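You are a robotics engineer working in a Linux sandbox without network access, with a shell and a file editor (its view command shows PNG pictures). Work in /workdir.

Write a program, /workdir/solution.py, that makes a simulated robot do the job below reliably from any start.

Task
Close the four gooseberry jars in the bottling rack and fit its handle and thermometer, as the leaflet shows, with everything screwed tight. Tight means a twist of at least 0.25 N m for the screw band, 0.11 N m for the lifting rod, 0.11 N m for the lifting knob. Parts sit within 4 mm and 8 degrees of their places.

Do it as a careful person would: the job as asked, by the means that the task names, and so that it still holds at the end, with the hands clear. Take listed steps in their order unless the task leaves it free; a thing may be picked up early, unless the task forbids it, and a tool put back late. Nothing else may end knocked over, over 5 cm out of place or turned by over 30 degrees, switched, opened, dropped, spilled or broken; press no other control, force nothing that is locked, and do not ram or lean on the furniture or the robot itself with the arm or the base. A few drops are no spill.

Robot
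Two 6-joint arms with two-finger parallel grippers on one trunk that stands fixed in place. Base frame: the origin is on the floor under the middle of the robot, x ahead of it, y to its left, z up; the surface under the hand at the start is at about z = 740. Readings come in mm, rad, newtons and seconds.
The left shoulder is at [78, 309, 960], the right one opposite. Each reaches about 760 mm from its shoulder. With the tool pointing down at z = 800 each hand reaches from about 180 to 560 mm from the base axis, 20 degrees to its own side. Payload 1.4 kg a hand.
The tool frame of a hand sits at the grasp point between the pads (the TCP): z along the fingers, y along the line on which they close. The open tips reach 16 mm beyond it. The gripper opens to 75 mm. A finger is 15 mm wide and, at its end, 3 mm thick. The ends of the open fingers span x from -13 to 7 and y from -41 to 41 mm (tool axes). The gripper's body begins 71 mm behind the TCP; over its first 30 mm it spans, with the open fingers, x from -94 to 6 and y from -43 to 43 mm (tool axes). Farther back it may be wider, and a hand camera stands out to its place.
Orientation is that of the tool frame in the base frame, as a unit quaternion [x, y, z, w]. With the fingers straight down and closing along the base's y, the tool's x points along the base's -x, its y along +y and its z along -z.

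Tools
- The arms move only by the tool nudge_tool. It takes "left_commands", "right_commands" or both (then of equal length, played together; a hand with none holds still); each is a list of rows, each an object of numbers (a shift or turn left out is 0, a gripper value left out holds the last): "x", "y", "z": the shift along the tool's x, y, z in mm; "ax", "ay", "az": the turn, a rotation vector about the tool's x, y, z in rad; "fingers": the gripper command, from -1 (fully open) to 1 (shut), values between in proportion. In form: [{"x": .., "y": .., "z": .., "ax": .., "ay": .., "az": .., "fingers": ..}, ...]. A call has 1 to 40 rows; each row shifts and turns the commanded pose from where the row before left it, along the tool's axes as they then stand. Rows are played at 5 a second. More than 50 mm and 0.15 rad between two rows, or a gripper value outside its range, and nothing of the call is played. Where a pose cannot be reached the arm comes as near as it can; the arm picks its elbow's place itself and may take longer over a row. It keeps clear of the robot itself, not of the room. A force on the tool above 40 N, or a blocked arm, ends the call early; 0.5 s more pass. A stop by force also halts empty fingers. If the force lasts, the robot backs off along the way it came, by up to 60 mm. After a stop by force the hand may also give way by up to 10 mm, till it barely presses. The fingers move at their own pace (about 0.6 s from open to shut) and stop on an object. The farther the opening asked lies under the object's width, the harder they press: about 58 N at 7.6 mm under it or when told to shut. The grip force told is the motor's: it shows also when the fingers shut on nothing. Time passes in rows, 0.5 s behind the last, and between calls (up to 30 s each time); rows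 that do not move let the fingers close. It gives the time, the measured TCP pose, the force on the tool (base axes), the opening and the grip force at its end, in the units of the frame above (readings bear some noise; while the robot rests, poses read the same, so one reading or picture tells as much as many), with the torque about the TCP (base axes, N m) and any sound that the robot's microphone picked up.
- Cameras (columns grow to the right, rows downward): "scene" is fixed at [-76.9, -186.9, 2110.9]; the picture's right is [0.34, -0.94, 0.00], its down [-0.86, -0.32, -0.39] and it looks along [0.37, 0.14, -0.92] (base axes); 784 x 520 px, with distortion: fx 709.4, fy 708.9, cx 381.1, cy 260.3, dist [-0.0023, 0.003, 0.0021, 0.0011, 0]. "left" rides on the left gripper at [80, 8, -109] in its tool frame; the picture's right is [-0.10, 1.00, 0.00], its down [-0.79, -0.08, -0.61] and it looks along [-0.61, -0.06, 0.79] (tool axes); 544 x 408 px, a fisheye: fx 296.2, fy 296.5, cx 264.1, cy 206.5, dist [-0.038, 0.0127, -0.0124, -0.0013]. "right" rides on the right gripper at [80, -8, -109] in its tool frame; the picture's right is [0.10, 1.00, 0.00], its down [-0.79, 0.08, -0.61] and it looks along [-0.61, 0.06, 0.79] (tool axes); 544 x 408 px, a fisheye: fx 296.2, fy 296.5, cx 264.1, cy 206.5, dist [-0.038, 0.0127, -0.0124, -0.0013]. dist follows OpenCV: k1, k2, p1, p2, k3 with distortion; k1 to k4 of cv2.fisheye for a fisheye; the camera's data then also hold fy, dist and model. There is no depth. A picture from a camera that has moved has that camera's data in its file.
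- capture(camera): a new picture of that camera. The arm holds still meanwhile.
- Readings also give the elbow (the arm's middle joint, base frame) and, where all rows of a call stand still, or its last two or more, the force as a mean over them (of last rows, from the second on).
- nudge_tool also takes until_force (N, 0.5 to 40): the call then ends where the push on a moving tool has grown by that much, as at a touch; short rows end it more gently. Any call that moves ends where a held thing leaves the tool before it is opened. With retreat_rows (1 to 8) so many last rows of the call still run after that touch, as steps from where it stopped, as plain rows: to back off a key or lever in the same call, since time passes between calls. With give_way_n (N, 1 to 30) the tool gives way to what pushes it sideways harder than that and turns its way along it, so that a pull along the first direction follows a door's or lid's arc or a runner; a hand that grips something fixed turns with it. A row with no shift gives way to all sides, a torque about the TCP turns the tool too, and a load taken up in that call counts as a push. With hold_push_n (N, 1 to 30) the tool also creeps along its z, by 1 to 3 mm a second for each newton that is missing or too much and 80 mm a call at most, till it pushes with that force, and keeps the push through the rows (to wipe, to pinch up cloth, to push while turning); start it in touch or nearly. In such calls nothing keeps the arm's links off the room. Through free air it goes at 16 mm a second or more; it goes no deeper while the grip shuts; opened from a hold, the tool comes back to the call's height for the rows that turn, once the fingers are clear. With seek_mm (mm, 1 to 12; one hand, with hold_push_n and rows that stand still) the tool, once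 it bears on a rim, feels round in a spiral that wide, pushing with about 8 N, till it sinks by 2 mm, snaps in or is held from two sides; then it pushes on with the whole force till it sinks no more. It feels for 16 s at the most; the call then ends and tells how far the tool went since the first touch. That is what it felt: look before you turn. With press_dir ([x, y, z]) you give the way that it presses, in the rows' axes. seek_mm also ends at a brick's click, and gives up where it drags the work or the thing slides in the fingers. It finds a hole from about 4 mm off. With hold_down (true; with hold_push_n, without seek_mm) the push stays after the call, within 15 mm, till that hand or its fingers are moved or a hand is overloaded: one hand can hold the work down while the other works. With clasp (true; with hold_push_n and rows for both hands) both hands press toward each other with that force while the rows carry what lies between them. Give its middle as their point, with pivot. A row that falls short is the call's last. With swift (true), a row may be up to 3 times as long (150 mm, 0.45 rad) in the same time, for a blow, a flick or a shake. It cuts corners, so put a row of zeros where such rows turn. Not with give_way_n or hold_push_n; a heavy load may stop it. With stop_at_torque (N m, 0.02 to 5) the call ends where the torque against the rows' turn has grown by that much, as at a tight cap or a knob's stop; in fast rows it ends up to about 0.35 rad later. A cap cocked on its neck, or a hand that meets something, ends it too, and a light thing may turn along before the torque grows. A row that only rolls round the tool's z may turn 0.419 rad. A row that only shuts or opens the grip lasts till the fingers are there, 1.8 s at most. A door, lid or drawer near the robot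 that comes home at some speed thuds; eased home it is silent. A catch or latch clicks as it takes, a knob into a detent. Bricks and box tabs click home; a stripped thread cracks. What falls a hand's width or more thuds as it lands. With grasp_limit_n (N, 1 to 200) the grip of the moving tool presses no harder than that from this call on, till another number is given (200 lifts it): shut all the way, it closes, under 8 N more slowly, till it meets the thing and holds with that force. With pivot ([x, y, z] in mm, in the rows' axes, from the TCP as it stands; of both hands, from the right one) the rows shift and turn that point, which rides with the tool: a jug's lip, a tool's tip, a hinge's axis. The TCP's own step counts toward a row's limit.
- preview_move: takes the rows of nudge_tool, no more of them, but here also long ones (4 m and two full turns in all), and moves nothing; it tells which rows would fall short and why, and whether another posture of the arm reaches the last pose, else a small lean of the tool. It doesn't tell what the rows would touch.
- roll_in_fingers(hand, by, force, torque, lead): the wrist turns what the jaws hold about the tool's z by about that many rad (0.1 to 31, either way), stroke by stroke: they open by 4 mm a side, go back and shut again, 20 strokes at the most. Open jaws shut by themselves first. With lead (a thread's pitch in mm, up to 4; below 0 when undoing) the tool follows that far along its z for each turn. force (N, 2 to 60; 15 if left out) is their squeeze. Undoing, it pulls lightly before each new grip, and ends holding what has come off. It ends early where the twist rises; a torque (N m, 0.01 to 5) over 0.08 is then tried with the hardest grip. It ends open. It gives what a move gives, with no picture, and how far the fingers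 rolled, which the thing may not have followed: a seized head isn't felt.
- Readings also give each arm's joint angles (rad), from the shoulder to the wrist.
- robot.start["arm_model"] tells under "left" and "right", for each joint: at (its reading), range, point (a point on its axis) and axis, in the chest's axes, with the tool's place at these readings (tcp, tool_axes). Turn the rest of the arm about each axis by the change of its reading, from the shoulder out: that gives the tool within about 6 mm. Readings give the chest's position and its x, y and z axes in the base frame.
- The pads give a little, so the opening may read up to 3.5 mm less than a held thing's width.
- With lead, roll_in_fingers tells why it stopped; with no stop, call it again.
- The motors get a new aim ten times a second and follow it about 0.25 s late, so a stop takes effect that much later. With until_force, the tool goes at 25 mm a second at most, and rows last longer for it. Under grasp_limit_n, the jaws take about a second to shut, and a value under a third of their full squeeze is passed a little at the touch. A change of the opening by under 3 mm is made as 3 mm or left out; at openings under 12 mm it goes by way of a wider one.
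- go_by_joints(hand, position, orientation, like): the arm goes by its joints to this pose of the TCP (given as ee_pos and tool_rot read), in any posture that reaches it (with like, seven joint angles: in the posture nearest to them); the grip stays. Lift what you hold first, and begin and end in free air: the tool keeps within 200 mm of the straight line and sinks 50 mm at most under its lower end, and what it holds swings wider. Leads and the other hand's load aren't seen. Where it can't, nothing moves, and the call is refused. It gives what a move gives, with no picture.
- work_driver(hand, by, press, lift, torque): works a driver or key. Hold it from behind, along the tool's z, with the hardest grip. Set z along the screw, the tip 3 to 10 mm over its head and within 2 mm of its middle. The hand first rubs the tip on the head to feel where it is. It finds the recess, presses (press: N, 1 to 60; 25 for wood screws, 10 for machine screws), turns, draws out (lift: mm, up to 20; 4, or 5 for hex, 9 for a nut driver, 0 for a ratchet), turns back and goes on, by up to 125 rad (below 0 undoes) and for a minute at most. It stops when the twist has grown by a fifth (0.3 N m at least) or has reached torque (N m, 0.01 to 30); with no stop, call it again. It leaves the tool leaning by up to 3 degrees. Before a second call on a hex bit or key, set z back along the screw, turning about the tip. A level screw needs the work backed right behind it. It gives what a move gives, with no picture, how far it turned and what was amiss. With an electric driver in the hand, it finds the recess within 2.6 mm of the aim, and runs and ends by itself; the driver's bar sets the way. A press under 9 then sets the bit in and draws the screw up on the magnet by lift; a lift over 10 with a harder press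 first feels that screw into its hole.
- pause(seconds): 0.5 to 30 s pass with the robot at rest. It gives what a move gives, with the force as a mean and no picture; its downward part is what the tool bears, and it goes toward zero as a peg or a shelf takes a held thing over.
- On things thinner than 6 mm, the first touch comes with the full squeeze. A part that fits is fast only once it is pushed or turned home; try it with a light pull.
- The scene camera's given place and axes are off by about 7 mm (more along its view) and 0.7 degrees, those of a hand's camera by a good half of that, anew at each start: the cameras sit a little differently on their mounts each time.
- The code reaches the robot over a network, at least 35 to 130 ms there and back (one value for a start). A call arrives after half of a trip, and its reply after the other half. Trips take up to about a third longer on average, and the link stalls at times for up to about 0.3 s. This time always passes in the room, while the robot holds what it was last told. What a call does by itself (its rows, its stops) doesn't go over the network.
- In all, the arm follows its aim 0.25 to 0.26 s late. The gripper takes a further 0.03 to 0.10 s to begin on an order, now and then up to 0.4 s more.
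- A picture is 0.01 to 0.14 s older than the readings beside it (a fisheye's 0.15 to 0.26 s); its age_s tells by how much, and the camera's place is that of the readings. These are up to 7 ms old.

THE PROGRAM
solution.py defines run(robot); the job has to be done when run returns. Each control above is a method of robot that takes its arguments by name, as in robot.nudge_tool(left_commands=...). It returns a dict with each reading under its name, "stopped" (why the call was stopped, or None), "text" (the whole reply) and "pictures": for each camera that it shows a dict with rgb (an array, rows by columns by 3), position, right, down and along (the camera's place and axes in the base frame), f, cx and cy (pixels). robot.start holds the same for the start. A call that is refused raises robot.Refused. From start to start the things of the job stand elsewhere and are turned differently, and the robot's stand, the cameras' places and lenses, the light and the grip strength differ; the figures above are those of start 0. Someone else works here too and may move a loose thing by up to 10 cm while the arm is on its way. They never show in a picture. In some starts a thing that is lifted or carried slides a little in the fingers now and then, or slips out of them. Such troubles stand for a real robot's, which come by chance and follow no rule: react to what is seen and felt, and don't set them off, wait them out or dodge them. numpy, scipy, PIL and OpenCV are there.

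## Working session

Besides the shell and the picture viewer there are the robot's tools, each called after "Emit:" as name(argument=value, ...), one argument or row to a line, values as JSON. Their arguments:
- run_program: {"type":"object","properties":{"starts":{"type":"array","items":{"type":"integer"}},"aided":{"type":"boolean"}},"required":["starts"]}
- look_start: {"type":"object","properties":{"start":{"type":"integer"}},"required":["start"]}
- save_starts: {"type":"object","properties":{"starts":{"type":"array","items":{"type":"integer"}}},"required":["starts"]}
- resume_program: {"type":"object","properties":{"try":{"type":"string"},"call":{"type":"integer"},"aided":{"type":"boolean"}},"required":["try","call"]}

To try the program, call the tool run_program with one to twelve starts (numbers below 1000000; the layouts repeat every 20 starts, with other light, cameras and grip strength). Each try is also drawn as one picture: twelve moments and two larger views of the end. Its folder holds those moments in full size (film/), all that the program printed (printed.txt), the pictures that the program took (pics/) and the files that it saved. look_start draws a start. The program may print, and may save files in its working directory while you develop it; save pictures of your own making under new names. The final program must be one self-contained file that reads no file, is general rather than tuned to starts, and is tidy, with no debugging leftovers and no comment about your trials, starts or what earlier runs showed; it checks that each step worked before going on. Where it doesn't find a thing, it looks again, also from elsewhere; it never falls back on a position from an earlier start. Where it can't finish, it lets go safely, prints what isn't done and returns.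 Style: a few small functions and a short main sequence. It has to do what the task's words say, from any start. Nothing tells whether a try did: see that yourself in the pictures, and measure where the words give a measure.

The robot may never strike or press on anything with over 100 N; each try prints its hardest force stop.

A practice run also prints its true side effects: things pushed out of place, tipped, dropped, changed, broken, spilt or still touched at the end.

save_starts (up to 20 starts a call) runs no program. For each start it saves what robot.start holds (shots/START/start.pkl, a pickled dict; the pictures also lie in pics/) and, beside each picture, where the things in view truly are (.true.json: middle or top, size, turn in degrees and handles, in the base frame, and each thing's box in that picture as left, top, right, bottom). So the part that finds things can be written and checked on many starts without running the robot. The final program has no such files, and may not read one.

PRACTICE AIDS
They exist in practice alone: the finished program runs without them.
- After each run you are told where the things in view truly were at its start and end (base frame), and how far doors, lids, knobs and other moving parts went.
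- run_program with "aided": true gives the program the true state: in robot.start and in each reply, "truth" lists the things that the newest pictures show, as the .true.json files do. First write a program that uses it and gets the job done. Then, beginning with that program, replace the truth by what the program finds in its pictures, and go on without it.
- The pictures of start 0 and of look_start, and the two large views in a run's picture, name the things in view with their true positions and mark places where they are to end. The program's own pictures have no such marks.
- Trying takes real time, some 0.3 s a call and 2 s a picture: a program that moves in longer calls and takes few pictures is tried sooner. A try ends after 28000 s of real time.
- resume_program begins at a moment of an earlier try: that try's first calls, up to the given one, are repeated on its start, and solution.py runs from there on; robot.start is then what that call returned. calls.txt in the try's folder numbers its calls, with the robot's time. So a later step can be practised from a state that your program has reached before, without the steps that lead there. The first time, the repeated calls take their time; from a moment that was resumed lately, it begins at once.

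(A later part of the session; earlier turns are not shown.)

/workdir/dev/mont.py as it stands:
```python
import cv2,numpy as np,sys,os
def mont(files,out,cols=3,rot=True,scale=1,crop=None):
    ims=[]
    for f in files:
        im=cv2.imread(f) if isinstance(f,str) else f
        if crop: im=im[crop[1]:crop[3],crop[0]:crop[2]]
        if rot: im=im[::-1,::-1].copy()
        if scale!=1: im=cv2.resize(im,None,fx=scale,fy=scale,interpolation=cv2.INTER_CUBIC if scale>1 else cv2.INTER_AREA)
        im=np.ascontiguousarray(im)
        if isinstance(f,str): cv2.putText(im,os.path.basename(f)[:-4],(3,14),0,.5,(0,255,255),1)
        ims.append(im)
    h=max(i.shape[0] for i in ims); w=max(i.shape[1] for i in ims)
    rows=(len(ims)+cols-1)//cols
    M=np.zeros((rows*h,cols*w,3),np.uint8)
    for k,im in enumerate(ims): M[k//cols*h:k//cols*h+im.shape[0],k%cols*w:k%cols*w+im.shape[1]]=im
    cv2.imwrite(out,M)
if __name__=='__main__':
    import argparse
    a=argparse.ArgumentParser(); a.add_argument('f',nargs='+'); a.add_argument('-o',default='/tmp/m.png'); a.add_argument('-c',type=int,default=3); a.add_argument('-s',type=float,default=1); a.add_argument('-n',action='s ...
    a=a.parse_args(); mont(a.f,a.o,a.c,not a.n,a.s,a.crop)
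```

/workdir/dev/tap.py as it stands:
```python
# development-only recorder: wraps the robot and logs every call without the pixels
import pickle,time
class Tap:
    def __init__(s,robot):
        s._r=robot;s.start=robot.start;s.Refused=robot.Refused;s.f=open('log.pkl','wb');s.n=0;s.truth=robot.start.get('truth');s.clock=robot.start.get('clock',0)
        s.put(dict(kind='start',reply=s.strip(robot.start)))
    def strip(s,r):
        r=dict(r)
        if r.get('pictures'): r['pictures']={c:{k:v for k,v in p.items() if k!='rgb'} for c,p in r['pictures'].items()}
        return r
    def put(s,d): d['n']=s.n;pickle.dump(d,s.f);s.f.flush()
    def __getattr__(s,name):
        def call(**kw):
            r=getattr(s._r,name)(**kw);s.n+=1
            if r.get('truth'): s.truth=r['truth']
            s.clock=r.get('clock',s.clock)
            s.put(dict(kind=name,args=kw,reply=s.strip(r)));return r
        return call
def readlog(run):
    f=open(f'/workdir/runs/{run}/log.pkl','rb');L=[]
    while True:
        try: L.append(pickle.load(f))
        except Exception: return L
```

```bash
cd /workdir && cat src/g_plan.py src/h_look.py
```

```text
# ---------------------------------------------------------------- grasps and free ways

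PAD = (1, 0, 11)
TIGHT = 30


class Hold:
    """A way to grip a part: the point of its axis at a height comes to lie at a point of the tool (pad).

    The fingers open to release when they let go; with a roll (degrees) one of them is lower than the other."""

    def __init__(self, height, width, force, opening, pitches=range(-20, 61, 5), pad=PAD, yaws=np.arange(0, 360, 7.5),
                 release=None, roll=0):
        self.height, self.width, self.force, self.opening, self.pad = height, width, force, opening, np.array(pad, float)
        self.yaws, self.release = np.array(yaws), release or opening
        axes = np.array([[pointing(yaw, pitch) for yaw in self.yaws] for pitch in pitches]) @ turn([np.radians(roll), 0, 0])
        self.grasps = frame(height * UP - axes @ self.pad, axes)


# A ring is pinched by its wall. Its puck fills its hole, so there one fingertip goes under the overhang and lifts it.
WALL = Hold(0.5, 5.4, 10, 22, pad=(1.5, -19.3, 15), release=11)
SCOOPS = [Hold(0, 5.2, 10, 22, (-10, -5, 0, 5, 10), (1, -side * 11.3, 24), release=16, roll=side * 35) for side in (-1, 1)]
NECK = Hold(-8, 43.3, 10, 64)
HOLDS = {  # the first one serves to fit the part
    JAR: [Hold(33, 51.7, 30, 72, yaws=range(0, 360, 60)), Hold(60, 43.2, 200, 57, [*range(-70, 61, 10), 65]),
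          Hold(24, 51.7, 200, 68, range(-130, 131, 10), yaws=range(0, 360, 60)),
          Hold(18, 59.5, 200, 72, range(-130, 131, 10), yaws=range(30, 360, 60))],
    RING: [WALL, *SCOOPS],
    LID: [Hold(18.5, 23.5, 20, 37)],
    BAND: [Hold(15, 51, 25, 70)],
    THERMOMETER: [Hold(131, 16.5, 30, 34), Hold(85, 12.6, 30, 30, range(-90, 91, 10))],
    ROD: [Hold(96, 19.5, 200, 38), Hold(60, 11.6, 30, 30, range(-90, 91, 10))],
    KNOB: [Hold(21, 36.7, 25, 56), Hold(7, 20.7, 30, 38, range(100, 261, 5))]}


def off_body(points):
    """How far points are from the trunk and from the shoulders' columns."""
    x, y, z = np.moveaxis(points, -1, 0)
    return np.minimum(np.maximum(x - 170, z - 844), np.hypot(np.hypot(x - 60, np.abs(y) - 300), np.maximum(z - 912, 0)) - 95)


def clearance(poses, shape, things):
    """How far a shape (points in the tool's frame) keeps from things, boards and robot in each pose, up to 40 mm."""
    points = hand_points(poses, shape)
    gaps = np.minimum(points[..., 2] - np.where(shape[:, 2] > -5, TABLE - 6, BOARD), np.minimum(off_body(points), 40))
    for thing in things:
        hull = carry(thing.pose, thing.kind.hull)
        near = ((points > hull.min(0) - 40) & (points < hull.max(0) + 40)).all(-1)
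        gaps[near] = np.minimum(gaps[near], thing.covers(points[near]) - 6 * thing.kind.slender)
    return (gaps - 3 * (shape[:, 2] < -30)).min(-1)


def strain(arm, poses, shape, things, rise=0, spare=12):
    """How awkward tool poses are: near the joints' ends, near things, or leaning; over TIGHT they may touch, at inf they will not do."""
    angles, room = arm.chain.readings_for(poses)
    room = np.minimum(room, arm.chain.readings_for(shifted(poses, rise * UP))[1] + 0.02) if rise else room
    room = np.minimum(room, np.minimum((poses[..., 0, 3] - 205) / 100, 1.3 - arm.outward * angles[..., 0]))
    clear = np.full(room.shape, -9.0)
    clear[room > 0.03] = clearance(poses[room > 0.03], shape, things)
    cost = (6 * np.maximum(0.4 - room, 0) + 3 * np.maximum(1 - clear / spare, 0) ** 2 + 2 * np.arccos(-poses[..., 2, 2].clip(-1, 1)) ** 2
            + 0.3 * angles[..., 5] ** 2 + 0.5 * (angles[..., 4] - np.pi / 2) ** 2)
    return np.where(clear > spare / 6 - 6, cost + TIGHT * (clear < spare / 6) * (1 + spare / 30 - clear / 5), np.inf)


def reachable(arm, pose, elbow=0):
    """The pose, drawn in toward the shoulder as far as it has to be, or till the elbow is bent that much."""
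    poses = shifted(pose, np.arange(0, 240, 3)[:, None] * unit((arm.chain.points[0] - pose[:3, 3]) * [1, 1, 0]))
    angles, room = arm.chain.readings_for(poses)
    return poses[np.argmax((room > 0.03) & (angles[:, 2] > elbow))]


def ascent(arm, posture, level):
    """Postures that lead from one up to a level, or as far as the arm gets."""
    start = arm.chain.true_tool(posture)
    poses = [reachable(arm, pose, min(posture[2] - 0.05, BENT)) for pose in line(start, over(start, level - start[2, 3]), 22)
             if pose[2, 3] > start[2, 3] + 5]
    angles, room = arm.chain.readings_for(np.array([start, *poses]))
    return np.vstack([posture, angles[1:][np.minimum.accumulate(room[1:] > 0)]])


def ways(arm, goal):
    """Lists of postures that lead to a goal: the direct one, then ever higher ones."""
    end = arm.postures([goal])[0]
    yield arm.swing_path(arm.angles, end)
    for level in np.arange(min(arm.pose[2, 3], goal[2, 3]) + 25, TABLE + 330, 25):
        rise, fall = ascent(arm, arm.angles, level), ascent(arm, end, level)[::-1]
        yield np.vstack([rise[1:], arm.swing_path(rise[-1], fall[0]), fall[1:]])


def travel(scene, arm, goal, width=None, **options):
    """Take the hand and what it holds to a pose, by the lowest way that keeps clear."""
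    shape = np.vstack([hand_shape(arm.width), arm.shape(width or OPEN)])
    things = [thing for thing in scene.things if thing is not arm.load]
    best = None
    for path in ways(arm, reachable(arm, goal)):
        steps = np.vstack([arm.angles, path])
        poses = arm.chain.true_tool(np.vstack([steps, (steps[1:] + steps[:-1]) / 2]))
        clear = clearance(poses, shape, things)
        needs = [clear[end] - 2 + 0.1 * np.linalg.norm(poses[:, :3, 3] - poses[end, :3, 3], axis=1) for end in (0, len(path))]
        lack = (np.minimum(np.minimum(*needs), 22) - clear).max()
        best = min(best or (np.inf,), (lack, path), key=lambda way: way[0])
        if lack < 0:
            break
    arm.sag = arm.sag.clip(-0.03, 0.03)
    if not arm.follow_angles(best[1], width=width, **options):
        raise Trouble(f"the {arm.side} hand was stopped on its way")


class Leg:
    """An arm's best way to take a part from one pose to another in a hold."""

    def __init__(self, arm, hold, end, takes, puts):
        self.arm, self.hold, self.end = arm, hold, end
        costs = takes.min(1) + puts.min(1)
        self.cost, self.grasp = costs.min(), hold.grasps[costs.argmin(), takes[costs.argmin()].argmin()]


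def cheapest(legs):
    return min(legs, key=lambda leg: leg.cost)


def strains(scene, arm, hold, pose, thing, rise):
    """The strain of each of a hold's grasps, with the part at a pose.

    Those that have failed there count more, and so do those on the low side of a ring that is askew."""
    poses = pose @ hold.grasps
    costs = strain(arm, poses, hand_shape(hold.opening), scene.around(Thing(thing.kind, pose), thing), rise)
    if hold is WALL and lean(pose) > 3:
        costs = costs + 3 * (1 - poses[..., 2, 1] / np.sin(np.radians(lean(pose))))
    for failed in arm.tried:
        costs = costs + 2 * np.exp(-((poses - failed)[..., :3, :] ** 2 * [2, 2, 2, 0.002]).sum((-1, -2)))
    return costs


def fitter(scene, thing, seat):
    """A function that gives the best leg from any pose of a part to its seat."""
    hold, rise = HOLDS[thing.kind][0], seat.fitting.depth + 6
    puts = {arm: strains(scene, arm, hold, seat.pose, thing, rise) for arm in scene.arms}
    return lambda pose: cheapest(Leg(arm, hold, seat.pose, strains(scene, arm, hold, pose, thing, 0.7 * rise), puts[arm]) for arm in puts)


def free_spots(scene, thing):
    """Some plain places with room for a part, well apart from each other, those nearest to it first."""
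    flats, plain = ([spot for spot in some if all(np.hypot(*(spot - other)[:2]) > 45 for other in scene.blocked)]
                    for some in (scene.flats, scene.spots))
    plain, spots = np.array(thing.kind.slender and flats or plain or scene.spots), []
    room = np.min([other.covers(plain + 10 * UP) for other in scene.things if other is not thing], 0)
    for spot in sorted(plain[room >= min(60, np.median(room))], key=lambda spot: np.linalg.norm(spot - thing.place)):
        if all(np.linalg.norm(spot - other) > 70 for other in spots):
            spots.append(spot)
    return spots


def rest_poses(kind, spots):
    """Pairs of poses for a part at some spots, were they on a board: as it is let go, and as it settles."""
    return [[resting(kind, axes, spot + axes @ UP * (kind.middle - kind.length / 2), BOARD) for axes in pair]
            for spot in spots for leans in kind.rests.items() for pair in zip(*(attitudes(lean, 8) for lean in leans))]


def relay_legs(scene, thing, holds, onward):
    """First legs to places on the table; those cost less from which the part can be taken on to its seat."""
    takes = {(arm, hold): strains(scene, arm, hold, thing.pose, thing, 15) for arm in scene.arms for hold in holds}
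    legs = []
    for end, settled in rest_poses(thing.kind, free_spots(scene, thing)[:10]):
        firsts = [Leg(arm, hold, end, costs, strains(scene, arm, hold, end, thing, 25)) for (arm, hold), costs in takes.items()
                  if costs.min() < np.inf]
        if firsts and cheapest(firsts).cost < np.inf:
            legs.append(cheapest(firsts))
            wobbly = thing.kind.slender and lean(end) < 45
            legs[-1].cost += min(onward(settled).cost, 2 * TIGHT) + np.linalg.norm(end[:3, 3] - thing.place) / 300 + 20 * wobbly
    return legs


# ---------------------------------------------------------------- keeping track of things

class Missing(Trouble):
    """A part is not where it was thought to be."""


class Scene:
    """The arms, the rack, the loose parts, the things that stay where they are, and free spots on the table:
    those that look plain, and those known to be flat because a part stood level there."""

    def __init__(self, robot):
        self.arms = [Arm(robot, side) for side in ("left", "right")]
        self.rack = self.spots = self.flats = None
        self.loose, self.fixed, self.ruled_out, self.blocked = [], [], [], []

    @property
    def things(self):
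        return self.loose + self.fixed

    def under(self, thing):
        """The fixed things on a part's axis."""
        return [other for other in self.fixed if np.hypot(*(other.place - thing.place)[:2]) < 9]

    def around(self, thing, *spared):
        return [other for other in self.things if other not in (*self.under(thing), thing, *spared)]

    def nearer_arm(self, place):
        return min(self.arms, key=lambda arm: np.linalg.norm(place - arm.chain.points[0]))

    def note_stand(self, thing):
        """Keep track of the puck or the holder that a part is on."""
        stand, level = STANDS.get(thing.kind, (None, 0))
        if lean(thing.pose) < 3 and abs(thing.pose[2, 3] - level) < 3:
            others = [other for other in self.fixed if other.kind is not stand or np.hypot(*(other.place - thing.place)[:2]) > 35]
            self.fixed = others + [Thing(stand, thing.pose)]

    def outline(self, eye):
        jars = [thing.place for thing in self.fixed if thing.kind is JAR]
        return rack_outline(eye, [np.argmin(np.linalg.norm(carry(self.rack, POCKETS) - jar, axis=1)) for jar in jars])

    def park(self, but=None):
        for arm in self.arms:
            pose = frame([230, arm.outward * 480, TABLE + 230], pointing(arm.outward * 20))
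            if arm is not but and np.linalg.norm(gap(arm.pose, pose)) > 40:
                travel(self, arm, pose)


def survey(scene, arm):
    """Views of the arm's half of the table, from above all that stands on it."""
    side, views = arm.outward, []
    scene.park(but=arm)
    for reach, pitch, angle in [(375, 5, a) for a in (40, 13, -13, -40)] + [(260, -10, a) for a in (-48, -15, 20, 55)]:
        place = arm.chain.points[0] + spin(side * angle) @ [reach, 0, 0]
        poses = frame([*place[:2], TABLE + 235], np.array([pointing(0.8 * side * angle, pitch + more) for more in range(0, 21, 4)]))
        travel(scene, arm, poses[np.argmax(arm.chain.readings_for(poses)[1] > 0.03)], width=OPEN, rest=1)
        views.append(arm.look())
    return views


def take_stock(scene, views):
    """Add the parts that are unaccounted for to the scene."""
    wanted = {kind: kind.count - sum(thing.kind is kind for thing in scene.things) for kind in KINDS}
    for thing in find_things(views, scene.rack, wanted, scene.things, scene.ruled_out):
        scene.loose.append(thing)
        scene.note_stand(thing)
    scene.spots = plain_spots(views)


def get_bearings(scene):
    """Calibrate both arms on the rack and find all the parts."""
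    views, sightings = [], {}
    for arm in scene.arms:
        seen = survey(scene, arm)
        scene.rack = learn_arm(arm, seen, sightings)
        views += seen
    for view in views:
        view.place()
    scene.fixed = [Thing(kind, scene.rack @ frame(place))
                   for kind, place in [(POCKET, pocket) for pocket in POCKETS] + [(TUBE, SLEEVE), (STUD, 0 * UP)]]
    scene.fixed.append(find_leaflet(views))
    take_stock(scene, views)
    scene.flats = [thing.pose[:3, 3] for thing in scene.loose if thing.kind in (JAR, LID) and lean(thing.pose) < 0.1]


def stations(scene, arm, place, distances=(185, 220, 270)):
    """Two poses from which the camera has a free view of a place, from near by and from different sides."""
    axes = np.array([pointing(bearing(arm, place) + yaw, pitch) for yaw in range(-60, 61, 15) for pitch in range(-10, 51, 10)])
    poses = np.concatenate([aimed(arm, place, axes, distance) for distance in distances])
    sights = (poses @ arm.chain.mount)[:, :3, 3] - place
    things = [thing for thing in scene.things if thing is not arm.load]
    costs = strain(arm, poses, arm.shape(), things, spare=40) + np.linalg.norm(sights, axis=1) / 40
    if costs.min() == np.inf:
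        raise Trouble(f"the {arm.side} camera cannot be brought to look at {np.round(place)}")
    for thing in things:
        if np.hypot(*(thing.place - place)[:2]) > 20:
            costs += np.maximum(22 - thing.covers(place + sights[:, None] * np.linspace(0.2, 1, 12)[:, None]).min(1), 0) / 5
    apart = np.linalg.norm(unit(sights)[:, None] - unit(sights), axis=2)
    pair = np.unravel_index(np.argmin(costs[:, None] + costs + 12 * np.maximum(0.55 - apart, 0)), apart.shape)
    return sorted(poses[list(pair)], key=lambda pose: np.linalg.norm(gap(arm.pose, pose) * [1, 1, 1, 150, 150, 150]))


def look_closely(scene, arm, place, *distances):
    views = []
    scene.park(but=arm)
    for pose in stations(scene, arm, place, *distances):
        travel(scene, arm, pose, width=None if arm.load else OPEN, rest=1)
        views.append(check_load(arm) if arm.load else arm.look())
    return views


def find_rack(scene, arm):
    """Look for the rack; where it has been moved, move all that is in it along."""
    found = []
    for view in look_closely(scene, arm, scene.rack[:3, 3], (300, 350, 400)):
        for guess in (scene.rack, frame(rack_guess(view)[1][:3, 3], scene.rack[:3, :3])):
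            fit = spot_rack(view, guess, 30, range(-30, 31, 6), outline=scene.outline)
            place = view.ground(view.pixels(fit.pose[:3, 3]), TABLE)
            if fit.share > 0.55 and fit.count > 30:
                found.append((fit.count * unit(view.eye - place)[2], frame(place, spin(heading(fit.pose)))))
    if not found:
        raise Trouble("the rack is not to be seen")
    if all(np.linalg.norm(gap(scene.rack, pose) * [1, 1, 1, 90, 90, 90]) > 5 for _, pose in found):
        move = best_of(found)[1] @ inverse(scene.rack)
        for thing in scene.things:
            if in_rack(scene.rack, thing.place) and thing is not arm.load:
                thing.pose = move @ thing.pose
        scene.rack = move @ scene.rack


def turn_to_flats(views, pose):
    """A jar's pose, turned about its axis to where its six sides show."""
    poses = [pose @ frame(axes=spin(yaw)) for yaw in range(-30, 30, 3)]
    return poses[np.argmax([np.max(slide(views, FLATS, pose)) for pose in poses])]


def refine(views, thing, spread):
    """Fit a part's pose to views; returns how well the last of them shows it."""
    thing.pose = fit_pose(views, thing.pose, thing.kind.outline, spread, (5, 4, 3, 2, 2), thing.kind.middle * UP).pose
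    return likeness(views[-1:], thing.kind, thing.pose)


def least_score(scene, views, thing):
    """How plainly a part has to show: any straight edge is a little like a lying thermometer, and an empty stand like the knob."""
    if thing.kind is THERMOMETER and lean(thing.pose) > 45:
        return 0.31
    stands = STANDS.values() if thing.kind is KNOB else []
    rivals = [0.88 * best_match(views, stand, [frame([*thing.place[:2], level])])[0] for stand, level in stands]
    return max([0.235 if thing.kind is JAR or in_rack(scene.rack, thing.place) else 0.19] + rivals)


def inspect(scene, arm, thing):
    """Look at a loose part from near by and measure its pose; returns the views."""
    views = look_closely(scene, arm, thing.place)
    poses = [thing.pose] + starts(thing.kind, thing.place, thing.pose[2, 3] if in_rack(scene.rack, thing.place) else TABLE + 8)
    if thing.kind.slender and lean(thing.pose) > 35:
        poses += [thing.pose @ frame(length * UP, turn([np.pi, 0, 0])) for length in thing.kind.length + np.array([-15, 15])]
    score, pose = best_match(views, thing.kind, poses)
    if score < least_score(scene, views, Thing(thing.kind, pose)):
        raise Missing(f"the {thing.kind.name} is not where it was")
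    thing.pose = turn_to_flats(views, pose) if thing.kind is JAR and lean(pose) < 45 else pose
    scene.note_stand(thing)
    return views


def centred(held, hold):
    """A part's pose in the tool's frame after the fingers have closed on it."""
    grasp = inverse(min(hold.grasps.reshape(-1, 4, 4), key=lambda grasp: -np.trace(held[:3, :3] @ grasp[:3, :3])))
    tilt = np.arctan2(np.cross(grasp[:3, 2], held[:3, 2])[1], grasp[:3, 2] @ held[:3, 2])
    point = carry(held, hold.height * UP) * [1, 0, 1] + hold.pad * [0, 1, 0]
    return frame(point, turn([0, tilt, 0]) @ grasp[:3, :3]) @ frame(-hold.height * UP)


def seen_in_hand(arm, view, sinking):
    """The held part's pose in the tool's frame: it may have sunk or swung in the fingers, and a ring swings about its wall."""
    own, kind = copy.copy(view), arm.load.kind
    own.pose = arm.chain.true_mount()
    if arm.hold is WALL:
        fits = [fit_pose([own], shifted(arm.held, [x, 0, 0]), kind.outline, [2, 0.7, 1.2, 4, 4, 0.4]) for x in range(-6, 7, 2)]
        return max(fits, key=lambda fit: fit.count).pose
    depths = np.arange(sinking + 1)
    shifts = -np.outer(depths, arm.pose[2, :3] * [1, 0, 1])
    pad = frame(carry(arm.held, arm.hold.height * UP))
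    swings = np.arange(-8, 9, 2) if kind.slender and arm.unsure else np.zeros(1)
    poses = [pad @ frame(axes=turn([0, np.radians(swing), 0])) @ inverse(pad) @ arm.held for swing in swings]
    scores = np.array([slide([own], kind, pose, shifts) for pose in poses]) - 0.004 * (depths + np.abs(swings)[:, None])
    start = shifted(poses[scores.max(1).argmax()], shifts[scores.max(0).argmax()])
    return fit_pose([own], start, kind.outline, [0.6, 0.3, 0.6, 0.4, 0.8, 0.4], (4, 3, 2, 2), arm.hold.height * UP).pose


def check_load(arm, sinking=12):
    """Feel whether the part is still in the fingers and see how far it has slid; returns the view, with the part masked."""
    thing, view = arm.load, arm.look()
    arm.check_grip()
    if thing.kind is not JAR:
        arm.held = seen_in_hand(arm, view, sinking)
    thing.pose, arm.unsure = arm.pose @ arm.held, False
    hide(view, carry(thing.pose, thing.kind.hull), 2)
    return view


def rack_moved(scene, view):
    """Whether a view shows that the rack is not where it is thought to be."""
    fit = fit_pose([view], scene.rack, scene.outline, [2, 2, 0.7, 0.1, 0.1, 0.5], (5, 4, 3, 2, 2))
    return fit.share < 0.45 and fit.count > 25 * fit.share


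def refit(views, thing, spread, reach=7):
    """The best fit of an upright part that may be some millimetres to a side."""
    guesses = thing.pose, best_shift(views, thing.kind, thing.pose, table_grid(1, 0, (0, 0), (reach, reach)).reshape(-1, 3))[1]
    fits = [fit_pose(views, pose, thing.kind.outline, spread, (5, 4, 3, 2, 2), thing.kind.middle * UP) for pose in guesses]
    return max(fits, key=lambda fit: fit.count)


def aim_at(scene, view, seat):
    """Correct a seat's pose by a view: the thing that the part goes on shows its direction best, and the rack its distance."""
    base, pivot = seat.base, carry(inverse(scene.rack), seat.home[:3, 3])
    fit = fit_pose([view], scene.rack, scene.outline, [3, 3, 2, 0.3, 0.3, 0.3], (6, 5, 4, 3, 2, 2), pivot)
    seat.shift = (carry(fit.pose, pivot) - seat.home[:3, 3]) * (fit.share > 0.4)
    if base.kind in KINDS:
        doubt = 1 if base.kind is JAR else 2  # glass shows only faintly
        fit = refit([view], Thing(base.kind, shifted(base.pose, seat.shift)), [doubt] * 3 + [0.1] * 3, 7 * (doubt - 1))
        step, sight = (fit.pose - base.pose)[:3, 3] - seat.shift, unit(view.eye - seat.home[:3, 3])
        seat.shift += (step - sight * (step @ sight)) * (fit.share > 0.25)


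def check_seated(arm, thing, least=0.24):
    """Look whether a part is where it was put; once more if it seems not, as the hand may still have been swaying.

    Less is asked of a part that was doubted before and then proved to be there."""
    for _ in range(2):
        views = [arm.look()]
        if plainness(views, thing.kind, refit(views, thing, [1.5, 1.5, 0.7, 1, 1, 1]).pose) > least * 0.85 ** thing.doubts:
            return
        arm.wait(1.5)
    thing.doubts += 1
    raise Trouble(f"the {thing.kind.name} does not seem to sit right")
```

```bash
cd /workdir && ls runs | grep ^065; grep -n -i "thermo" runs/065_start81/trace.txt | head -30; echo; grep -n -i "thermo" runs/065_start90/trace.txt | head -20
```

```text
065_start81
065_start82
065_start83
065_start86
065_start87
065_start90
065_start92
065_start94
065_start97
065_start99
311: 880  1478 == thermometer cpu 196
312: 884  1484 inspect thermometer l [511.9 279.9 749.5] lean 0.0 yaw -0 moved [ 2.3 -0.7 -0.8] score 0.35 elbow 1.16 1.22 truth[510.0, 285.0, 821.0]750.0 y-90.0 t0
332: 940  1550 >>> Trying again: the thermometer does not seem to sit right.
334: 949  1569 inspect FAIL thermometer [508.6 -72.6 881. ] [0.14, array([509. , -69.4, 736.2]), 0] truth[522.0, -70.0, 811.0]739.0 y-129.0 t13
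335: 949  1569 >>> Trying again: the thermometer is not where it was.
337: 987  1620 inspect FAIL thermometer [ 355.2 -135.2  745.4] [0.27, array([ 485.8, -146.3,  742.2]), 87] 
338: 987  1620 >>> Trying again: the thermometer is not where it was.
340:1025  1689 inspect FAIL thermometer [344.1  -2.  740.7] [0.26, array([339.1,  22.8, 750.3]), 90] 
341:1025  1689 >>> Trying again: the thermometer is not where it was.
343:1062  1739 inspect FAIL thermometer [ 496.1 -148.9  734. ] [0.26, array([ 477.7, -148.3,  748.4]), 87] 
344:1062  1739 >>> Trying again: the thermometer is not where it was.
346:1101  1792 inspect FAIL thermometer [597.  614.1 747.8] [0.11, array([631.7, 618.5, 755.4]), 95] 
347:1101  1792 >>> Trying again: the thermometer is not where it was.
349:1139  1845 inspect FAIL thermometer [467.7   1.8 751.2] [0.02, array([469.6,  23.7, 773.8]), 97] 
350:1139  1845 >>> Trying again: the thermometer is not where it was.
352:1176  1898 inspect FAIL thermometer [ 441.3 -140.9  739.2] [0.11, array([458.1, -15.2, 762.4]), 93] 
353:1176  1898 >>> Trying again: the thermometer is not where it was.
355:1215  1951 inspect FAIL thermometer [363.   19.4 735.2] [0.27, array([ 332.2, -107.5,  743.5]), 91] 
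356:1215  1951 >>> Trying again: the thermometer is not where it was.
358:1252  2014 inspect FAIL thermometer [533.3 -59.2 778.9] [0.23, array([531.3, -62.8, 773.8]), 103] 
359:1252  2014 >>> Trying again: the thermometer is not where it was.
361:1290  2066 inspect FAIL thermometer [378.  -26.9 756.5] [0.1, array([399.6, -38.3, 781.9]), 111] 
362:1290  2066 >>> Trying again: the thermometer is not where it was.
364:1324  2104 >>> Trying again: no thermometer is to be seen.
366:1358  2144 >>> Trying again: no thermometer is to be seen.
368:1392  2180 >>> Trying again: no thermometer is to be seen.
370:1426  2216 >>> Trying again: no thermometer is to be seen.
372:1460  2252 >>> Trying again: no thermometer is to be seen.
374:1494  2288 >>> Trying again: no thermometer is to be seen.
376:1528  2324 >>> Trying again: no thermometer is to be seen.

312: 872  1504 == thermometer cpu 245
313: 876  1510 inspect thermometer l [554.9 299.2 747.9] lean 0.0 yaw -0 moved [ 0.2  3.3 -2.1] score 0.31 elbow 1.03 1.05 truth[560.0, 286.0, 821.0]750.0 y-90.0 t0
326: 902  1544 >>> Trying again: the thermometer does not seem to sit right.
328: 911  1563 inspect FAIL thermometer [517.3 -27.4 881. ] [0.0, array([503.5, -30.4, 737.2]), 0] 
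329: 911  1563 >>> Trying again: the thermometer is not where it was.
331: 950  1633 inspect FAIL thermometer [361.9  43.4 756.4] [0.24, array([355.4, -81.8, 751.2]), 92] 
332: 950  1633 >>> Trying again: the thermometer is not where it was.
334: 987  1701 inspect FAIL thermometer [356.4 -79.4 753.5] [0.23, array([ 349.4, -106.4,  756.6]), 89] 
335: 987  1701 >>> Trying again: the thermometer is not where it was.
337:1024  1753 inspect FAIL thermometer [362.8 -99.6 747.8] [0.27, array([ 356.9, -103.1,  753.6]), 93] 
338:1024  1753 >>> Trying again: the thermometer is not where it was.
340:1061  1822 inspect FAIL thermometer [639.2  56.9 759.3] [0.23, array([650.5,  45.3, 745.6]), 88] 
341:1061  1822 >>> Trying again: the thermometer is not where it was.
343:1099  1876 inspect FAIL thermometer [338.5  53.4 741.8] [0.18, array([340.5, -77.9, 735.7]), 86] 
344:1099  1876 >>> Trying again: the thermometer is not where it was.
346:1136  1927 inspect FAIL thermometer [ 502.4 -105.7  747.6] [0.24, array([ 517.7, -101.1,  742.6]), 89] 
347:1136  1927 >>> Trying again: the thermometer is not where it was.
349:1175  1988 inspect FAIL thermometer [646.1 217.  750.4] [0.25, array([669. ,  88.3, 730.2]), 88] 
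350:1175  1988 >>> Trying again: the thermometer is not where it was.
352:1212  2051 inspect FAIL thermometer [649.7  33.9 748.9] [0.26, array([667. ,  25.1, 734. ]), 90] 
```

```bash
cd /workdir && sed -n 311,333p runs/065_start81/trace.txt | cut -c1-260; echo; sed -n 312,327p runs/065_start90/trace.txt | cut -c1-260; cat dev/hooks.py; cat dev/lib.py
```

```text
 880  1478 == thermometer cpu 196
 884  1484 inspect thermometer l [511.9 279.9 749.5] lean 0.0 yaw -0 moved [ 2.3 -0.7 -0.8] score 0.35 elbow 1.16 1.22 truth[510.0, 285.0, 821.0]750.0 y-90.0 t0
 884  1484   leg l hold 0 cost 2.0 to [508.6 -72.6 748. ]
 886  1487   refine [-0. -0.  0.][ 0.  0. -0.] score 0.23 share 0.54 truth[510.0, 285.0, 821.0]750.0 y-90.0 t0
 886  1487   refine [-0.9  0.1 -0.5][ 0.  0. -0.] score 0.24 share 0.69 truth[510.0, 285.0, 821.0]750.0 y-90.0 t0
 890  1491   at l pitch 40 [ 0.4 -0.5 -0.9][ 0.   0.  -0.1] F [-0.1 -0.4  0.7]
 892  1492   load w 16.1 pad [-1.  -0.   8.3] [-0.2 -0.  -0.5][-0.2  3.   0.2] share 0.53 truth[511.0, 285.0, 822.0]750.0 y-90.0 t1
 896  1499   load w 16.1 pad [-1.1 -0.2  8.2] [-0.1 -0.2 -0.1][ 0.  -0.1 -0. ] share 0.68 truth[505.0, -69.0, 916.0]844.0 y-128.0 t2
 896  1499   rack [0. 0. 0.][0. 0. 0.] share 0.00 count 0
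 896  1499   aim [508.6 -72.6 748. ] [0. 0. 0.] share 0.00
 900  1504    press 34 from [-1.   1.7 46.8] to [ 1.9 -1.4 41.3] F [ 0.  -0.3  2.7] w 16.1
 904  1509    press 34 from [ 0.3 -0.7 47.1] to [ 2.9 -2.6 41. ] F [-0.8  0.8  1.1] w 16.1
 908  1513    press 34 from [ 0.5  0.  48.5] to [ 3.3 -2.5 39.6] F [-0.2 -1.3 -0.4] w 16.1
 912  1518    press 34 from [ 0.5  0.5 47.6] to [ 3.1 -1.3 41.2] F [0.  0.4 2.5] w 16.1
 916  1522    press 34 from [ 0.4  0.8 44.6] to [ 3.8 -2.1 39.6] F [ 0.8 -1.1  0.5] w 16.1
 920  1526    press 34 from [-1.1 -0.9 45.3] to [ 1.2 -1.9 41.6] F [-1.2  0.5  0.9] w 16.1
 924  1530    press 34 from [-0.3  0.2 46.4] to [ 2.8 -1.1 41.3] F [ 0.5 -0.3  2.2] w 16.1
 928  1535    press 34 from [ 0.5 -0.5 50.4] to [ 2.  -2.1 41.6] F [ 0.7 -0.5  1.8] w 16.1
 932  1539    press 34 from [ 0.5 -0.2 47.1] to [ 4.4 -2.1 37.9] F [-0.3  0.3 -0.7] w 16.1
 933  1542    press -3 from [ 4.4 -2.1 37.9] to [ 6.2 -2.5  1.4] F [-0.8  1.4  0.5] w 16.1
 940  1550   seated 0.09 [ 5.2  2.  -0. ] truth[522.0, -70.0, 811.0]739.0 y-129.0 t13
 940  1550 >>> Trying again: the thermometer does not seem to sit right.
 945  1563   RACK found [0. 0. 0.][0. 0. 0.] [np.float64(0.34), np.float64(0.94), np.float64(0.29), np.float64(0.36)]

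 872  1504 == thermometer cpu 245
 876  1510 inspect thermometer l [554.9 299.2 747.9] lean 0.0 yaw -0 moved [ 0.2  3.3 -2.1] score 0.31 elbow 1.03 1.05 truth[560.0, 286.0, 821.0]750.0 y-90.0 t0
 876  1510   leg l hold 0 cost 1.5 to [517.3 -27.4 748. ]
 878  1513   refine [ 0.2 -0.2  0.1][ 0. -0. -0.] score 0.20 share 0.52 truth[560.0, 286.0, 821.0]750.0 y-90.0 t0
 878  1513   refine [ 0.  -0.1  0.1][ 0.  0. -0.] score 0.21 share 0.62 truth[560.0, 286.0, 821.0]750.0 y-90.0 t0
 883  1518   at l pitch 35 [-0.2  0.  -0.7][0.1 0.2 0. ] F [-0.1  0.2  0.3]
 885  1520   load w 16.0 pad [ 0.8  0.1 10.4] [-0.1  0.1 -0.2][-0.2  8.1  0.1] share 0.44 truth[560.0, 286.0, 822.0]750.0 y-90.0 t0
 889  1527   load w 16.0 pad [ 1.2  0.  10.8] [ 0.5 -0.1  0.4][ 0.2 -0.3 -0.2] share 0.56 truth[520.0, -44.0, 920.0]848.0 y-131.0 t8
 889  1527   rack [0. 0. 0.][0. 0. 0.] share 0.00 count 0
 889  1527   aim [517.3 -27.4 748. ] [ 0. -0.  0.] share 0.00
 893  1532    press 34 from [-0.8 -0.  45.3] to [ 0.1  0.2 36.2] F [ 1.  -0.9  0.4] w 16.0
 894  1535    press -3 from [ 0.1  0.2 36.2] to [ 2.7 -1.3  2.2] F [ 0.4 -0.5 -1. ] w 16.0
 895  1536    press -7 from [ 2.7 -1.3  2.2] to [ 3.5 -1.5 -3.3] F [-1.3  1.3 -0.2] w 16.0
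 902  1544   seated 0.00 [7.2 3.1 0.2] 
 902  1544 >>> Trying again: the thermometer does not seem to sit right.
 907  1558   RACK found [0. 0. 0.][0. 0. 0.] [np.float64(0.31), np.float64(0.94), np.float64(0.31), np.float64(0.33)]
# ---- development tracing
import os,re,traceback,io
cv2.setNumThreads(1)
np.set_printoptions(precision=1,suppress=True,linewidth=200)
TAP=None;SCENE=None;LASTFIT=[]
START=int(re.search(r'start(\d+)',os.getcwd()).group(1)) if 'start' in os.getcwd() else -1
TRACE=open('trace.txt','w') if START>=0 else None
def log(*a): _print(f'{TAP.n:4d} {TAP.clock:5.0f}',*a,flush=True,file=TRACE)
import builtins;_print=builtins.print
def print(*a): log('>>>',*a)
def dg(a,b): g=gap(a,b);return f'{g[:3]}{np.degrees(g[3:])}'
def hook(f):
    name=f.__name__.rstrip('_');orig=globals()[name];globals()[name]=lambda *a,**k:f(orig,*a,**k)
_look=Arm.look
def _look2(self):
    v=_look(self);v.n=TAP.n
    TAP.put(dict(kind='view',side=self.side,pose=v.pose,tool=v.tool,angles=v.angles,width=float(self.width),errors=self.chain.errors,mount=self.chain.true_mount(),tag=traceback.extract_stack()[-2].name))
    return v
Arm.look=_look2
_send=Arm.send
def _send2(self,rows,**o):
    r=_send(self,rows,**o);t=self.reply['text']
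    extra=[l for l in t.split('\n') if 'sound' in l]
    if extra or not r and 'torque grew' not in t: log('   !',self.side,self.reply['stopped'],extra,[l[:150] for l in t.split('\n') if 'reach' in l],self.pose[:3,3])
    return r
Arm.send=_send2
def note(what,**k): TAP.put(dict(kind='note',what=what,**k))
def truth(kind,place):
    l=[t for t in TAP.truth or [] if kind.name in t['name'] and np.hypot(*(np.array(t['centre'][:2])-place[:2]))<30]
    return ' '.join(f"truth{t['centre']}{t['foot_top_z'][0]} y{t['yaw']} t{t['tilt']}" for t in l)
@hook
def fit_pose_(o,*a,**k):
    f=o(*a,**k);LASTFIT.append(f);del LASTFIT[:-10];return f
@hook
def get_bearings_(o,s):
    o(s);log('rack',s.rack[:2,3],round(heading(s.rack),1),'cpu',round(time.process_time()),' '.join(f'{t.kind.name[:3]}({t.place[0]:.0f},{t.place[1]:.0f},{lean(t.pose):.0f})' for t in s.loose))
LASTMATCH=[]
@hook
def best_match_(o,V,*a):
    r=o(V,*a);LASTMATCH[:]=[[v.n for v in V],round(float(r[0]),2),r[1][:3,3],round(lean(r[1]))];return r
@hook
def take_stock_(o,s,V):
    n=len(s.loose);o(s,V)
    if n: log('STOCK',' '.join(f'{t.kind.name[:3]}({t.place[0]:.0f},{t.place[1]:.0f},{lean(t.pose):.0f})' for t in s.loose[n:]))
@hook
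def put_down_(o,s,arm,end):
    t=arm.load;o(s,arm,end);log('  PUT DOWN',t.kind.name,t.place,f'lean {lean(t.pose):.0f}')
@hook
def inspect_(o,s,arm,t):
    p=t.place;n=TAP.n
    try: V=o(s,arm,t)
    except Trouble: note('inspect',part=t.kind.name,pose=t.pose,ok=False,views=LASTMATCH[0]);log('inspect FAIL',t.kind.name,p,LASTMATCH[1:],truth(t.kind,p));raise
    note('inspect',part=t.kind.name,pose=t.pose,ok=True,views=[v.n for v in V])
    log('inspect',t.kind.name,arm.side[0],t.pose[:3,3],f'lean {lean(t.pose):.1f} yaw {wrapped(heading(t.pose),60):.0f} moved',t.place-p,f'score {LASTMATCH[1]} elbow {V[0].angles[2]:.2f} {V[1].angles[2]:.2f}',truth(t.kind,t.place));return V
@hook
def refine_(o,V,t,*a,**k):
    p=t.pose@frame(t.kind.middle*UP);r=o(V,t,*a,**k);note('refine',part=t.kind.name,pose=t.pose,views=[v.n for v in V],by=traceback.extract_stack()[-3].name,score=r)
    log('  refine',dg(p,t.pose@frame(t.kind.middle*UP)),f'score {r:.2f} share {LASTFIT[-1].share:.2f}',truth(t.kind,t.place));return r
@hook
def reach_for_(o,s,arm,t,hold,grasp,V):
    o(s,arm,t,hold,grasp,V);log('  at',arm.side[0],f'pitch {180-lean(grasp):.0f}',dg(t.pose@grasp,arm.pose),'F',arm.force)
@hook
def let_go_(o,arm,hold):
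    if not arm.load: log('  let go w',arm.width)
    o(arm,hold)
@hook
def take_(o,s,leg,t,V):
    log('  leg',leg.arm.side[0],'hold',HOLDS[t.kind].index(leg.hold),f'cost {leg.cost:.1f} to',leg.end[:3,3]);o(s,leg,t,V)
@hook
def check_load_(o,arm,*a):
    P=frame(arm.hold.height*UP);h=arm.held
    try: v=o(arm,*a)
    except Trouble: log('  load lost w',arm.width);raise
    note('load',part=arm.load.kind.name,pose=arm.load.pose,views=[v.n],held=arm.held)
    log('  load w',arm.width,'pad',carry(arm.held,arm.hold.height*UP),dg(h@P,arm.held@P),f'share {LASTFIT[-1].share:.2f}',truth(arm.load.kind,arm.load.place));return v
@hook
def aim_at_(o,s,v,seat):
    o(s,v,seat);note('aim',part=seat.kind.name,pose=shifted(seat.base.pose,seat.shift),views=[v.n]);log('  aim',seat.pose[:3,3],seat.shift,f'share {LASTFIT[-1].share:.2f}')
PLAIN=[]
@hook
def plainness_(o,V,k,p):
    r=o(V,k,p);PLAIN[:]=[r,p,V];return r
@hook
def check_seated_(o,arm,t,*a):
    try: o(arm,t,*a)
    finally: note('seated',part=t.kind.name,pose=PLAIN[1],views=[v.n for v in PLAIN[2]],score=PLAIN[0]);log(f'  seated {PLAIN[0]:.2f}',(PLAIN[1]-t.pose)[:3,3],truth(t.kind,t.place))
_grip=Arm.grip
def _grip2(self,*a,**k):
    _grip(self,*a,**k)
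    if traceback.extract_stack()[-2].name=='centre_ring': log('  neck w',self.width)
Arm.grip=_grip2
@hook
def press_(o,arm,goal,h):
    m=gap(goal,arm.pose)[:3];r=o(arm,goal,h);log(f'   press {h:.0f} from',m,'to',gap(goal,arm.pose)[:3],'F',arm.force,'w',arm.width);return r
STROKES=[]
@hook
def stroke_(o,arm,poses,hold,tw):
    f=arm.follow;info=[]
    def follow(p,**k):
        z=arm.pose[2,3];r=f(p,**k)
        if 'stop_at_torque' in k: info.append(f'{arm.pose[2,3]-z:.1f}/{float(arm.torque[2]):.2f}')
        return r
    arm.follow=follow
    try: r=o(arm,poses,hold,tw)
    finally: del arm.follow
    STROKES.append(f"{r[0]:.0f}{'S' if r[1] else ''}:{info[0]}");return r
@hook
def tighten_(o,*a):
    del STROKES[:]
    try: return o(*a)
    finally: log('  strokes',' '.join(STROKES))
@hook
def widest_stroke_(o,*a):
    r=o(*a);log('  stroke',r[0].side[0],f'pitch {180-lean(r[1][0]):.0f} n {len(r[1])}');return r
@hook
def rack_moved_(o,s,v):
    r=o(s,v);f=LASTFIT[-1];log('  rack',dg(s.rack,f.pose),f'share {f.share:.2f} count {f.count:.0f}');return r
@hook
def find_rack_(o,s,arm):
    p=s.rack;o(s,arm);log('  RACK found',dg(p,s.rack),[round(f.share,2) for f in LASTFIT[-4:]])
class Pick(pickle.Pickler):
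    def persistent_id(s,x):
        if x is TAP: return 'tap'
        if isinstance(x,Kind): return 'kind:'+x.name
def state(s): return dict(rack=s.rack,spots=s.spots,flats=s.flats,loose=[(t.kind.name,t.pose) for t in s.loose],fixed=[(t.kind.name,t.pose) for t in s.fixed],arms={a.side:dict(errors=a.chain.errors,seat=a.chain.seat,sag=a.sag,way=a.way,slack=a.slack,aim=a.aim) for a in s.arms})
@hook
def install_(o,s,seats):
    seat=seats[0];note('state',part=seat.kind.name,**state(s));log('==',seat.kind.name,'cpu',round(time.process_time()))
    if seat.kind.name in SKIP.get(START,SKIP.get(None,())): return seats.pop(0)
    try: o(s,seats)
    except Trouble as e:
        log('FAILED',e);seats.pop(0)
        if not GO_ON: raise
SKIP={};GO_ON=False
@hook
def run_(o,robot):
    global TAP
    TAP=Tap(robot);o(TAP);log('end cpu',round(time.process_time()))
def restore(robot,run,n):
    """scene as it was at the state note of an earlier try"""
    global TAP
    L=readlog(run);d=[d for d in L if d['kind']=='note' and d['what']=='state' and d['n']==n][0]
    class R:
        start=L[0]['reply'];Refused=robot.Refused
        def __getattr__(s,k): return getattr(robot,k)
    TAP=Tap(R());s=Scene(TAP);K={k.name:k for k in globals().values() if isinstance(k,Kind)}
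    s.rack=d['rack'];s.spots=d['spots'];s.flats=d.get('flats',d['spots']);s.loose=[Thing(K[k],p) for k,p in d['loose']];s.fixed=[(Leaflet if k=='leaflet' else Thing)(K[k],p) for k,p in d['fixed']]
    r=TAP.pause(seconds=.5)
    for a in s.arms:
        e=d['arms'][a.side];a.note(r);a.chain.errors=e['errors'];a.chain.seat=e['seat'];a.sag,a.way,a.slack,a.aim=e['sag'],e['way'],e['slack'],e['aim']
    return s
import os
os.environ.setdefault('OMP_NUM_THREADS','1');os.environ.setdefault('OPENBLAS_NUM_THREADS','1')
import glob,pickle,sys,json,time
for _f in sorted(glob.glob('/workdir/src/[a-y]_*.py')): exec(compile(open(_f).read(),_f,'exec'))
cv2.setNumThreads(1)
np.set_printoptions(precision=2,suppress=True,linewidth=200)
from mont import mont
from tap import Tap,readlog
def load(run): return pickle.load(open(f'/workdir/runs/{run}/log.pkl','rb'))
_look=Arm.look
def _look2(self):
    v=_look(self)
    if isinstance(self.robot,Tap):
        v.n=self.robot.n
        self.robot.put(dict(kind='view',side=self.side,pose=v.pose,tool=v.tool,angles=v.angles,width=float(self.width),errors=self.chain.errors,mount=self.chain.true_mount(),tag=getattr(self.robot,'tag','') if 'tag' in self.robot.__dict__ else ''))
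    return v
Arm.look=_look2
def picfiles(run):
    return [f for f in sorted(glob.glob(f'/workdir/runs/{run}/pics/*.png'),key=lambda f:int(os.path.basename(f).split('_')[0])) if not os.path.basename(f).startswith('000')]
def views(run,L=None,only=None):
    L=L or readlog(run);out=[];files=picfiles(run);k=-1;CH={h:Chain(L[0]['reply'],h) for h in('left','right')}
    ncap=sum(d['kind']=='capture' for d in L);files=files[len(files)-ncap:]
    for i,d in enumerate(L):
        if d['kind']=='capture': k+=1;c=d
        if d['kind']=='view' and (only is None or only(d)):
            p=dict(c['reply']['pictures'][d['side']]);assert d['side'] in files[k],(files[k],d['side'])
            p['rgb']=cv2.imread(files[k])[...,::-1]
            v=View(p,CH[d['side']],d['angles']);v.__dict__.update({k:d[k] for k in('pose','tool','angles','width','errors','tag','n','side','mount')});v.file=files[k];v.raw=p['rgb'];v.truth=c['reply'].get('truth');hide_hand(v,v.width);out.append(v)
    return out
def resumed(robot,run,upto=10**9):
    L=readlog(run);now=robot.start;print('resume keys',[k for k in now if not k.startswith(('left','right'))])
    robot=Tap(robot);robot.start=L[0]['reply'];A={h:Arm(robot,h) for h in('left','right')}
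    robot.f.seek(0);robot.f.truncate();robot.put(L[0])
    for d in L:
        if d['n']>upto: break
        if d['kind']=='view': A[d['side']].chain.errors=d['errors']
    r=robot.pause(seconds=.5)
    for a in A.values(): a.note(r);a.aim=a.read
    return robot,A,L
class Zoom:
    """upright pinhole crop of a view about a 3D point; half = half width in mm at the point"""
    def __init__(s,v,point,half=45,size=560,gamma=1,up=UP):
        point=np.asarray(point,float);z=unit(point-v.eye);x=np.cross(z,up)
        if np.linalg.norm(x)<.15: x=-v.pose[:3,0]-z*(z@-v.pose[:3,0])
        x=unit(x);y=np.cross(z,x);s.R=np.c_[x,y,z];s.eye=v.eye;s.f=size/2/half*np.linalg.norm(point-v.eye);s.c=size/2;s.v=v
        g=np.stack(np.meshgrid(np.arange(size),np.arange(size)),-1)
        px=v.pixels(s.eye+s.rays(g)*100)
        im=cv2.remap(np.ascontiguousarray(v.raw),np.float32(px),None,cv2.INTER_CUBIC)
        if gamma!=1: im=np.uint8(255*(im/255.)**gamma)
        s.im=np.ascontiguousarray(im[...,::-1])
    def rays(s,g):
        g=np.asarray(g,float);return unit(np.concatenate([(g-s.c)/s.f,np.ones(g.shape[:-1]+(1,))],-1))@s.R.T
    def px(s,P):
        l=(np.asarray(P,float)-s.eye)@s.R;return l[...,:2]/l[...,2:]*s.f+s.c
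    def dots(s,P,col=(0,0,255),r=1):
        for p in s.px(np.reshape(P,(-1,3))):
            if np.abs(p).max()<5000: cv2.circle(s.im,tuple(np.round(p*16).astype(int).tolist()),int(r*16),col,-1,cv2.LINE_AA,4)
        return s
    def ring(s,pose,r,z,col=(0,0,255),n=36): return s.dots(carry(pose,compass(n)*r+z*UP),col)
    def text(s,t): cv2.putText(s.im,str(t),(3,14),0,.5,(0,0,255),1);return s
def show(zs,cols=3,out='/tmp/m.png'): mont([z.im if hasattr(z,'im') else z for z in zs],out,cols,False)
def tri(eyes,rays):
    A=sum(np.eye(3)-np.outer(r,r) for r in rays);b=sum((np.eye(3)-np.outer(r,r))@e for e,r in zip(eyes,rays));P=np.linalg.solve(A,b)
    return P,[np.linalg.norm(np.cross(P-e,r)) for e,r in zip(eyes,rays)]
def drawn(v,kind,T,half=40,size=400,gamma=1,centre=None,reach=2):
    z=Zoom(v,carry(T,[0,0,kind.stack[:,1:].mean() if centre is None else centre]),half,size,gamma)
    e=kind.outline(carry(inverse(T),v.eye));e,px,n,w=find_edges(v,T,e,reach);p0=v.pixels(carry(T,e.points));ok=(w>.3)&(np.abs(((px-p0)*n).sum(1))<.8)
    z.dots(carry(T,e.points[ok]),(255,0,0),1.3).dots(carry(T,e.points[~ok]),(0,0,255),1.3);return z
KD={k.name:k for k in KINDS+(POCKET,TUBE,STUD,FLATS,PUCK,HOLDER,LEAFLET)}
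def notes(run,what=None,part=None,L=None):
    return [d for d in L or readlog(run) if d['kind']=='note' and (what is None or d['what']==what) and (part is None or d.get('part')==part)]
def viewmap(run,L=None,ns=None):
    return {v.n:v for v in views(run,L,None if ns is None else (lambda d:d['n'] in ns))}
def track(run,side,L=None):
    """list of (n, rows, aim poses, read pose, reply, args) per nudge of that arm"""
    L=L or readlog(run);rd=lambda r:frame(r[side+'_ee_pos'],Rotation.from_quat(r[side+'_tool_rot']).as_matrix());aim=rd(L[0]['reply']);out=[]
    for d in L:
        if d['kind']=='nudge_tool' and side+'_commands' in d['args']:
            aims=[aim]
            for row in d['args'][side+'_commands']:
                s=[row.get(k,0) for k in ROW_KEYS];aim=aim@frame(s[:3],turn(s[3:]));aims.append(aim)
            r=d['reply'];out.append((d['n'],np.array(aims),rd(r),r,d['args']))
            if r['stopped'] or 'out of reach' in r['text']: aim=rd(r)
    return out
def revive(v):
    if v.rgb is None:
        v.raw=cv2.imread(v.file)[...,::-1];v.rgb=cv2.GaussianBlur(np.float32(v.raw),(0,0),0.6);v.free=np.unpackbits(v.free).reshape(v.rgb.shape[:2]) if v.free.ndim==1 else v.free
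    return v
```

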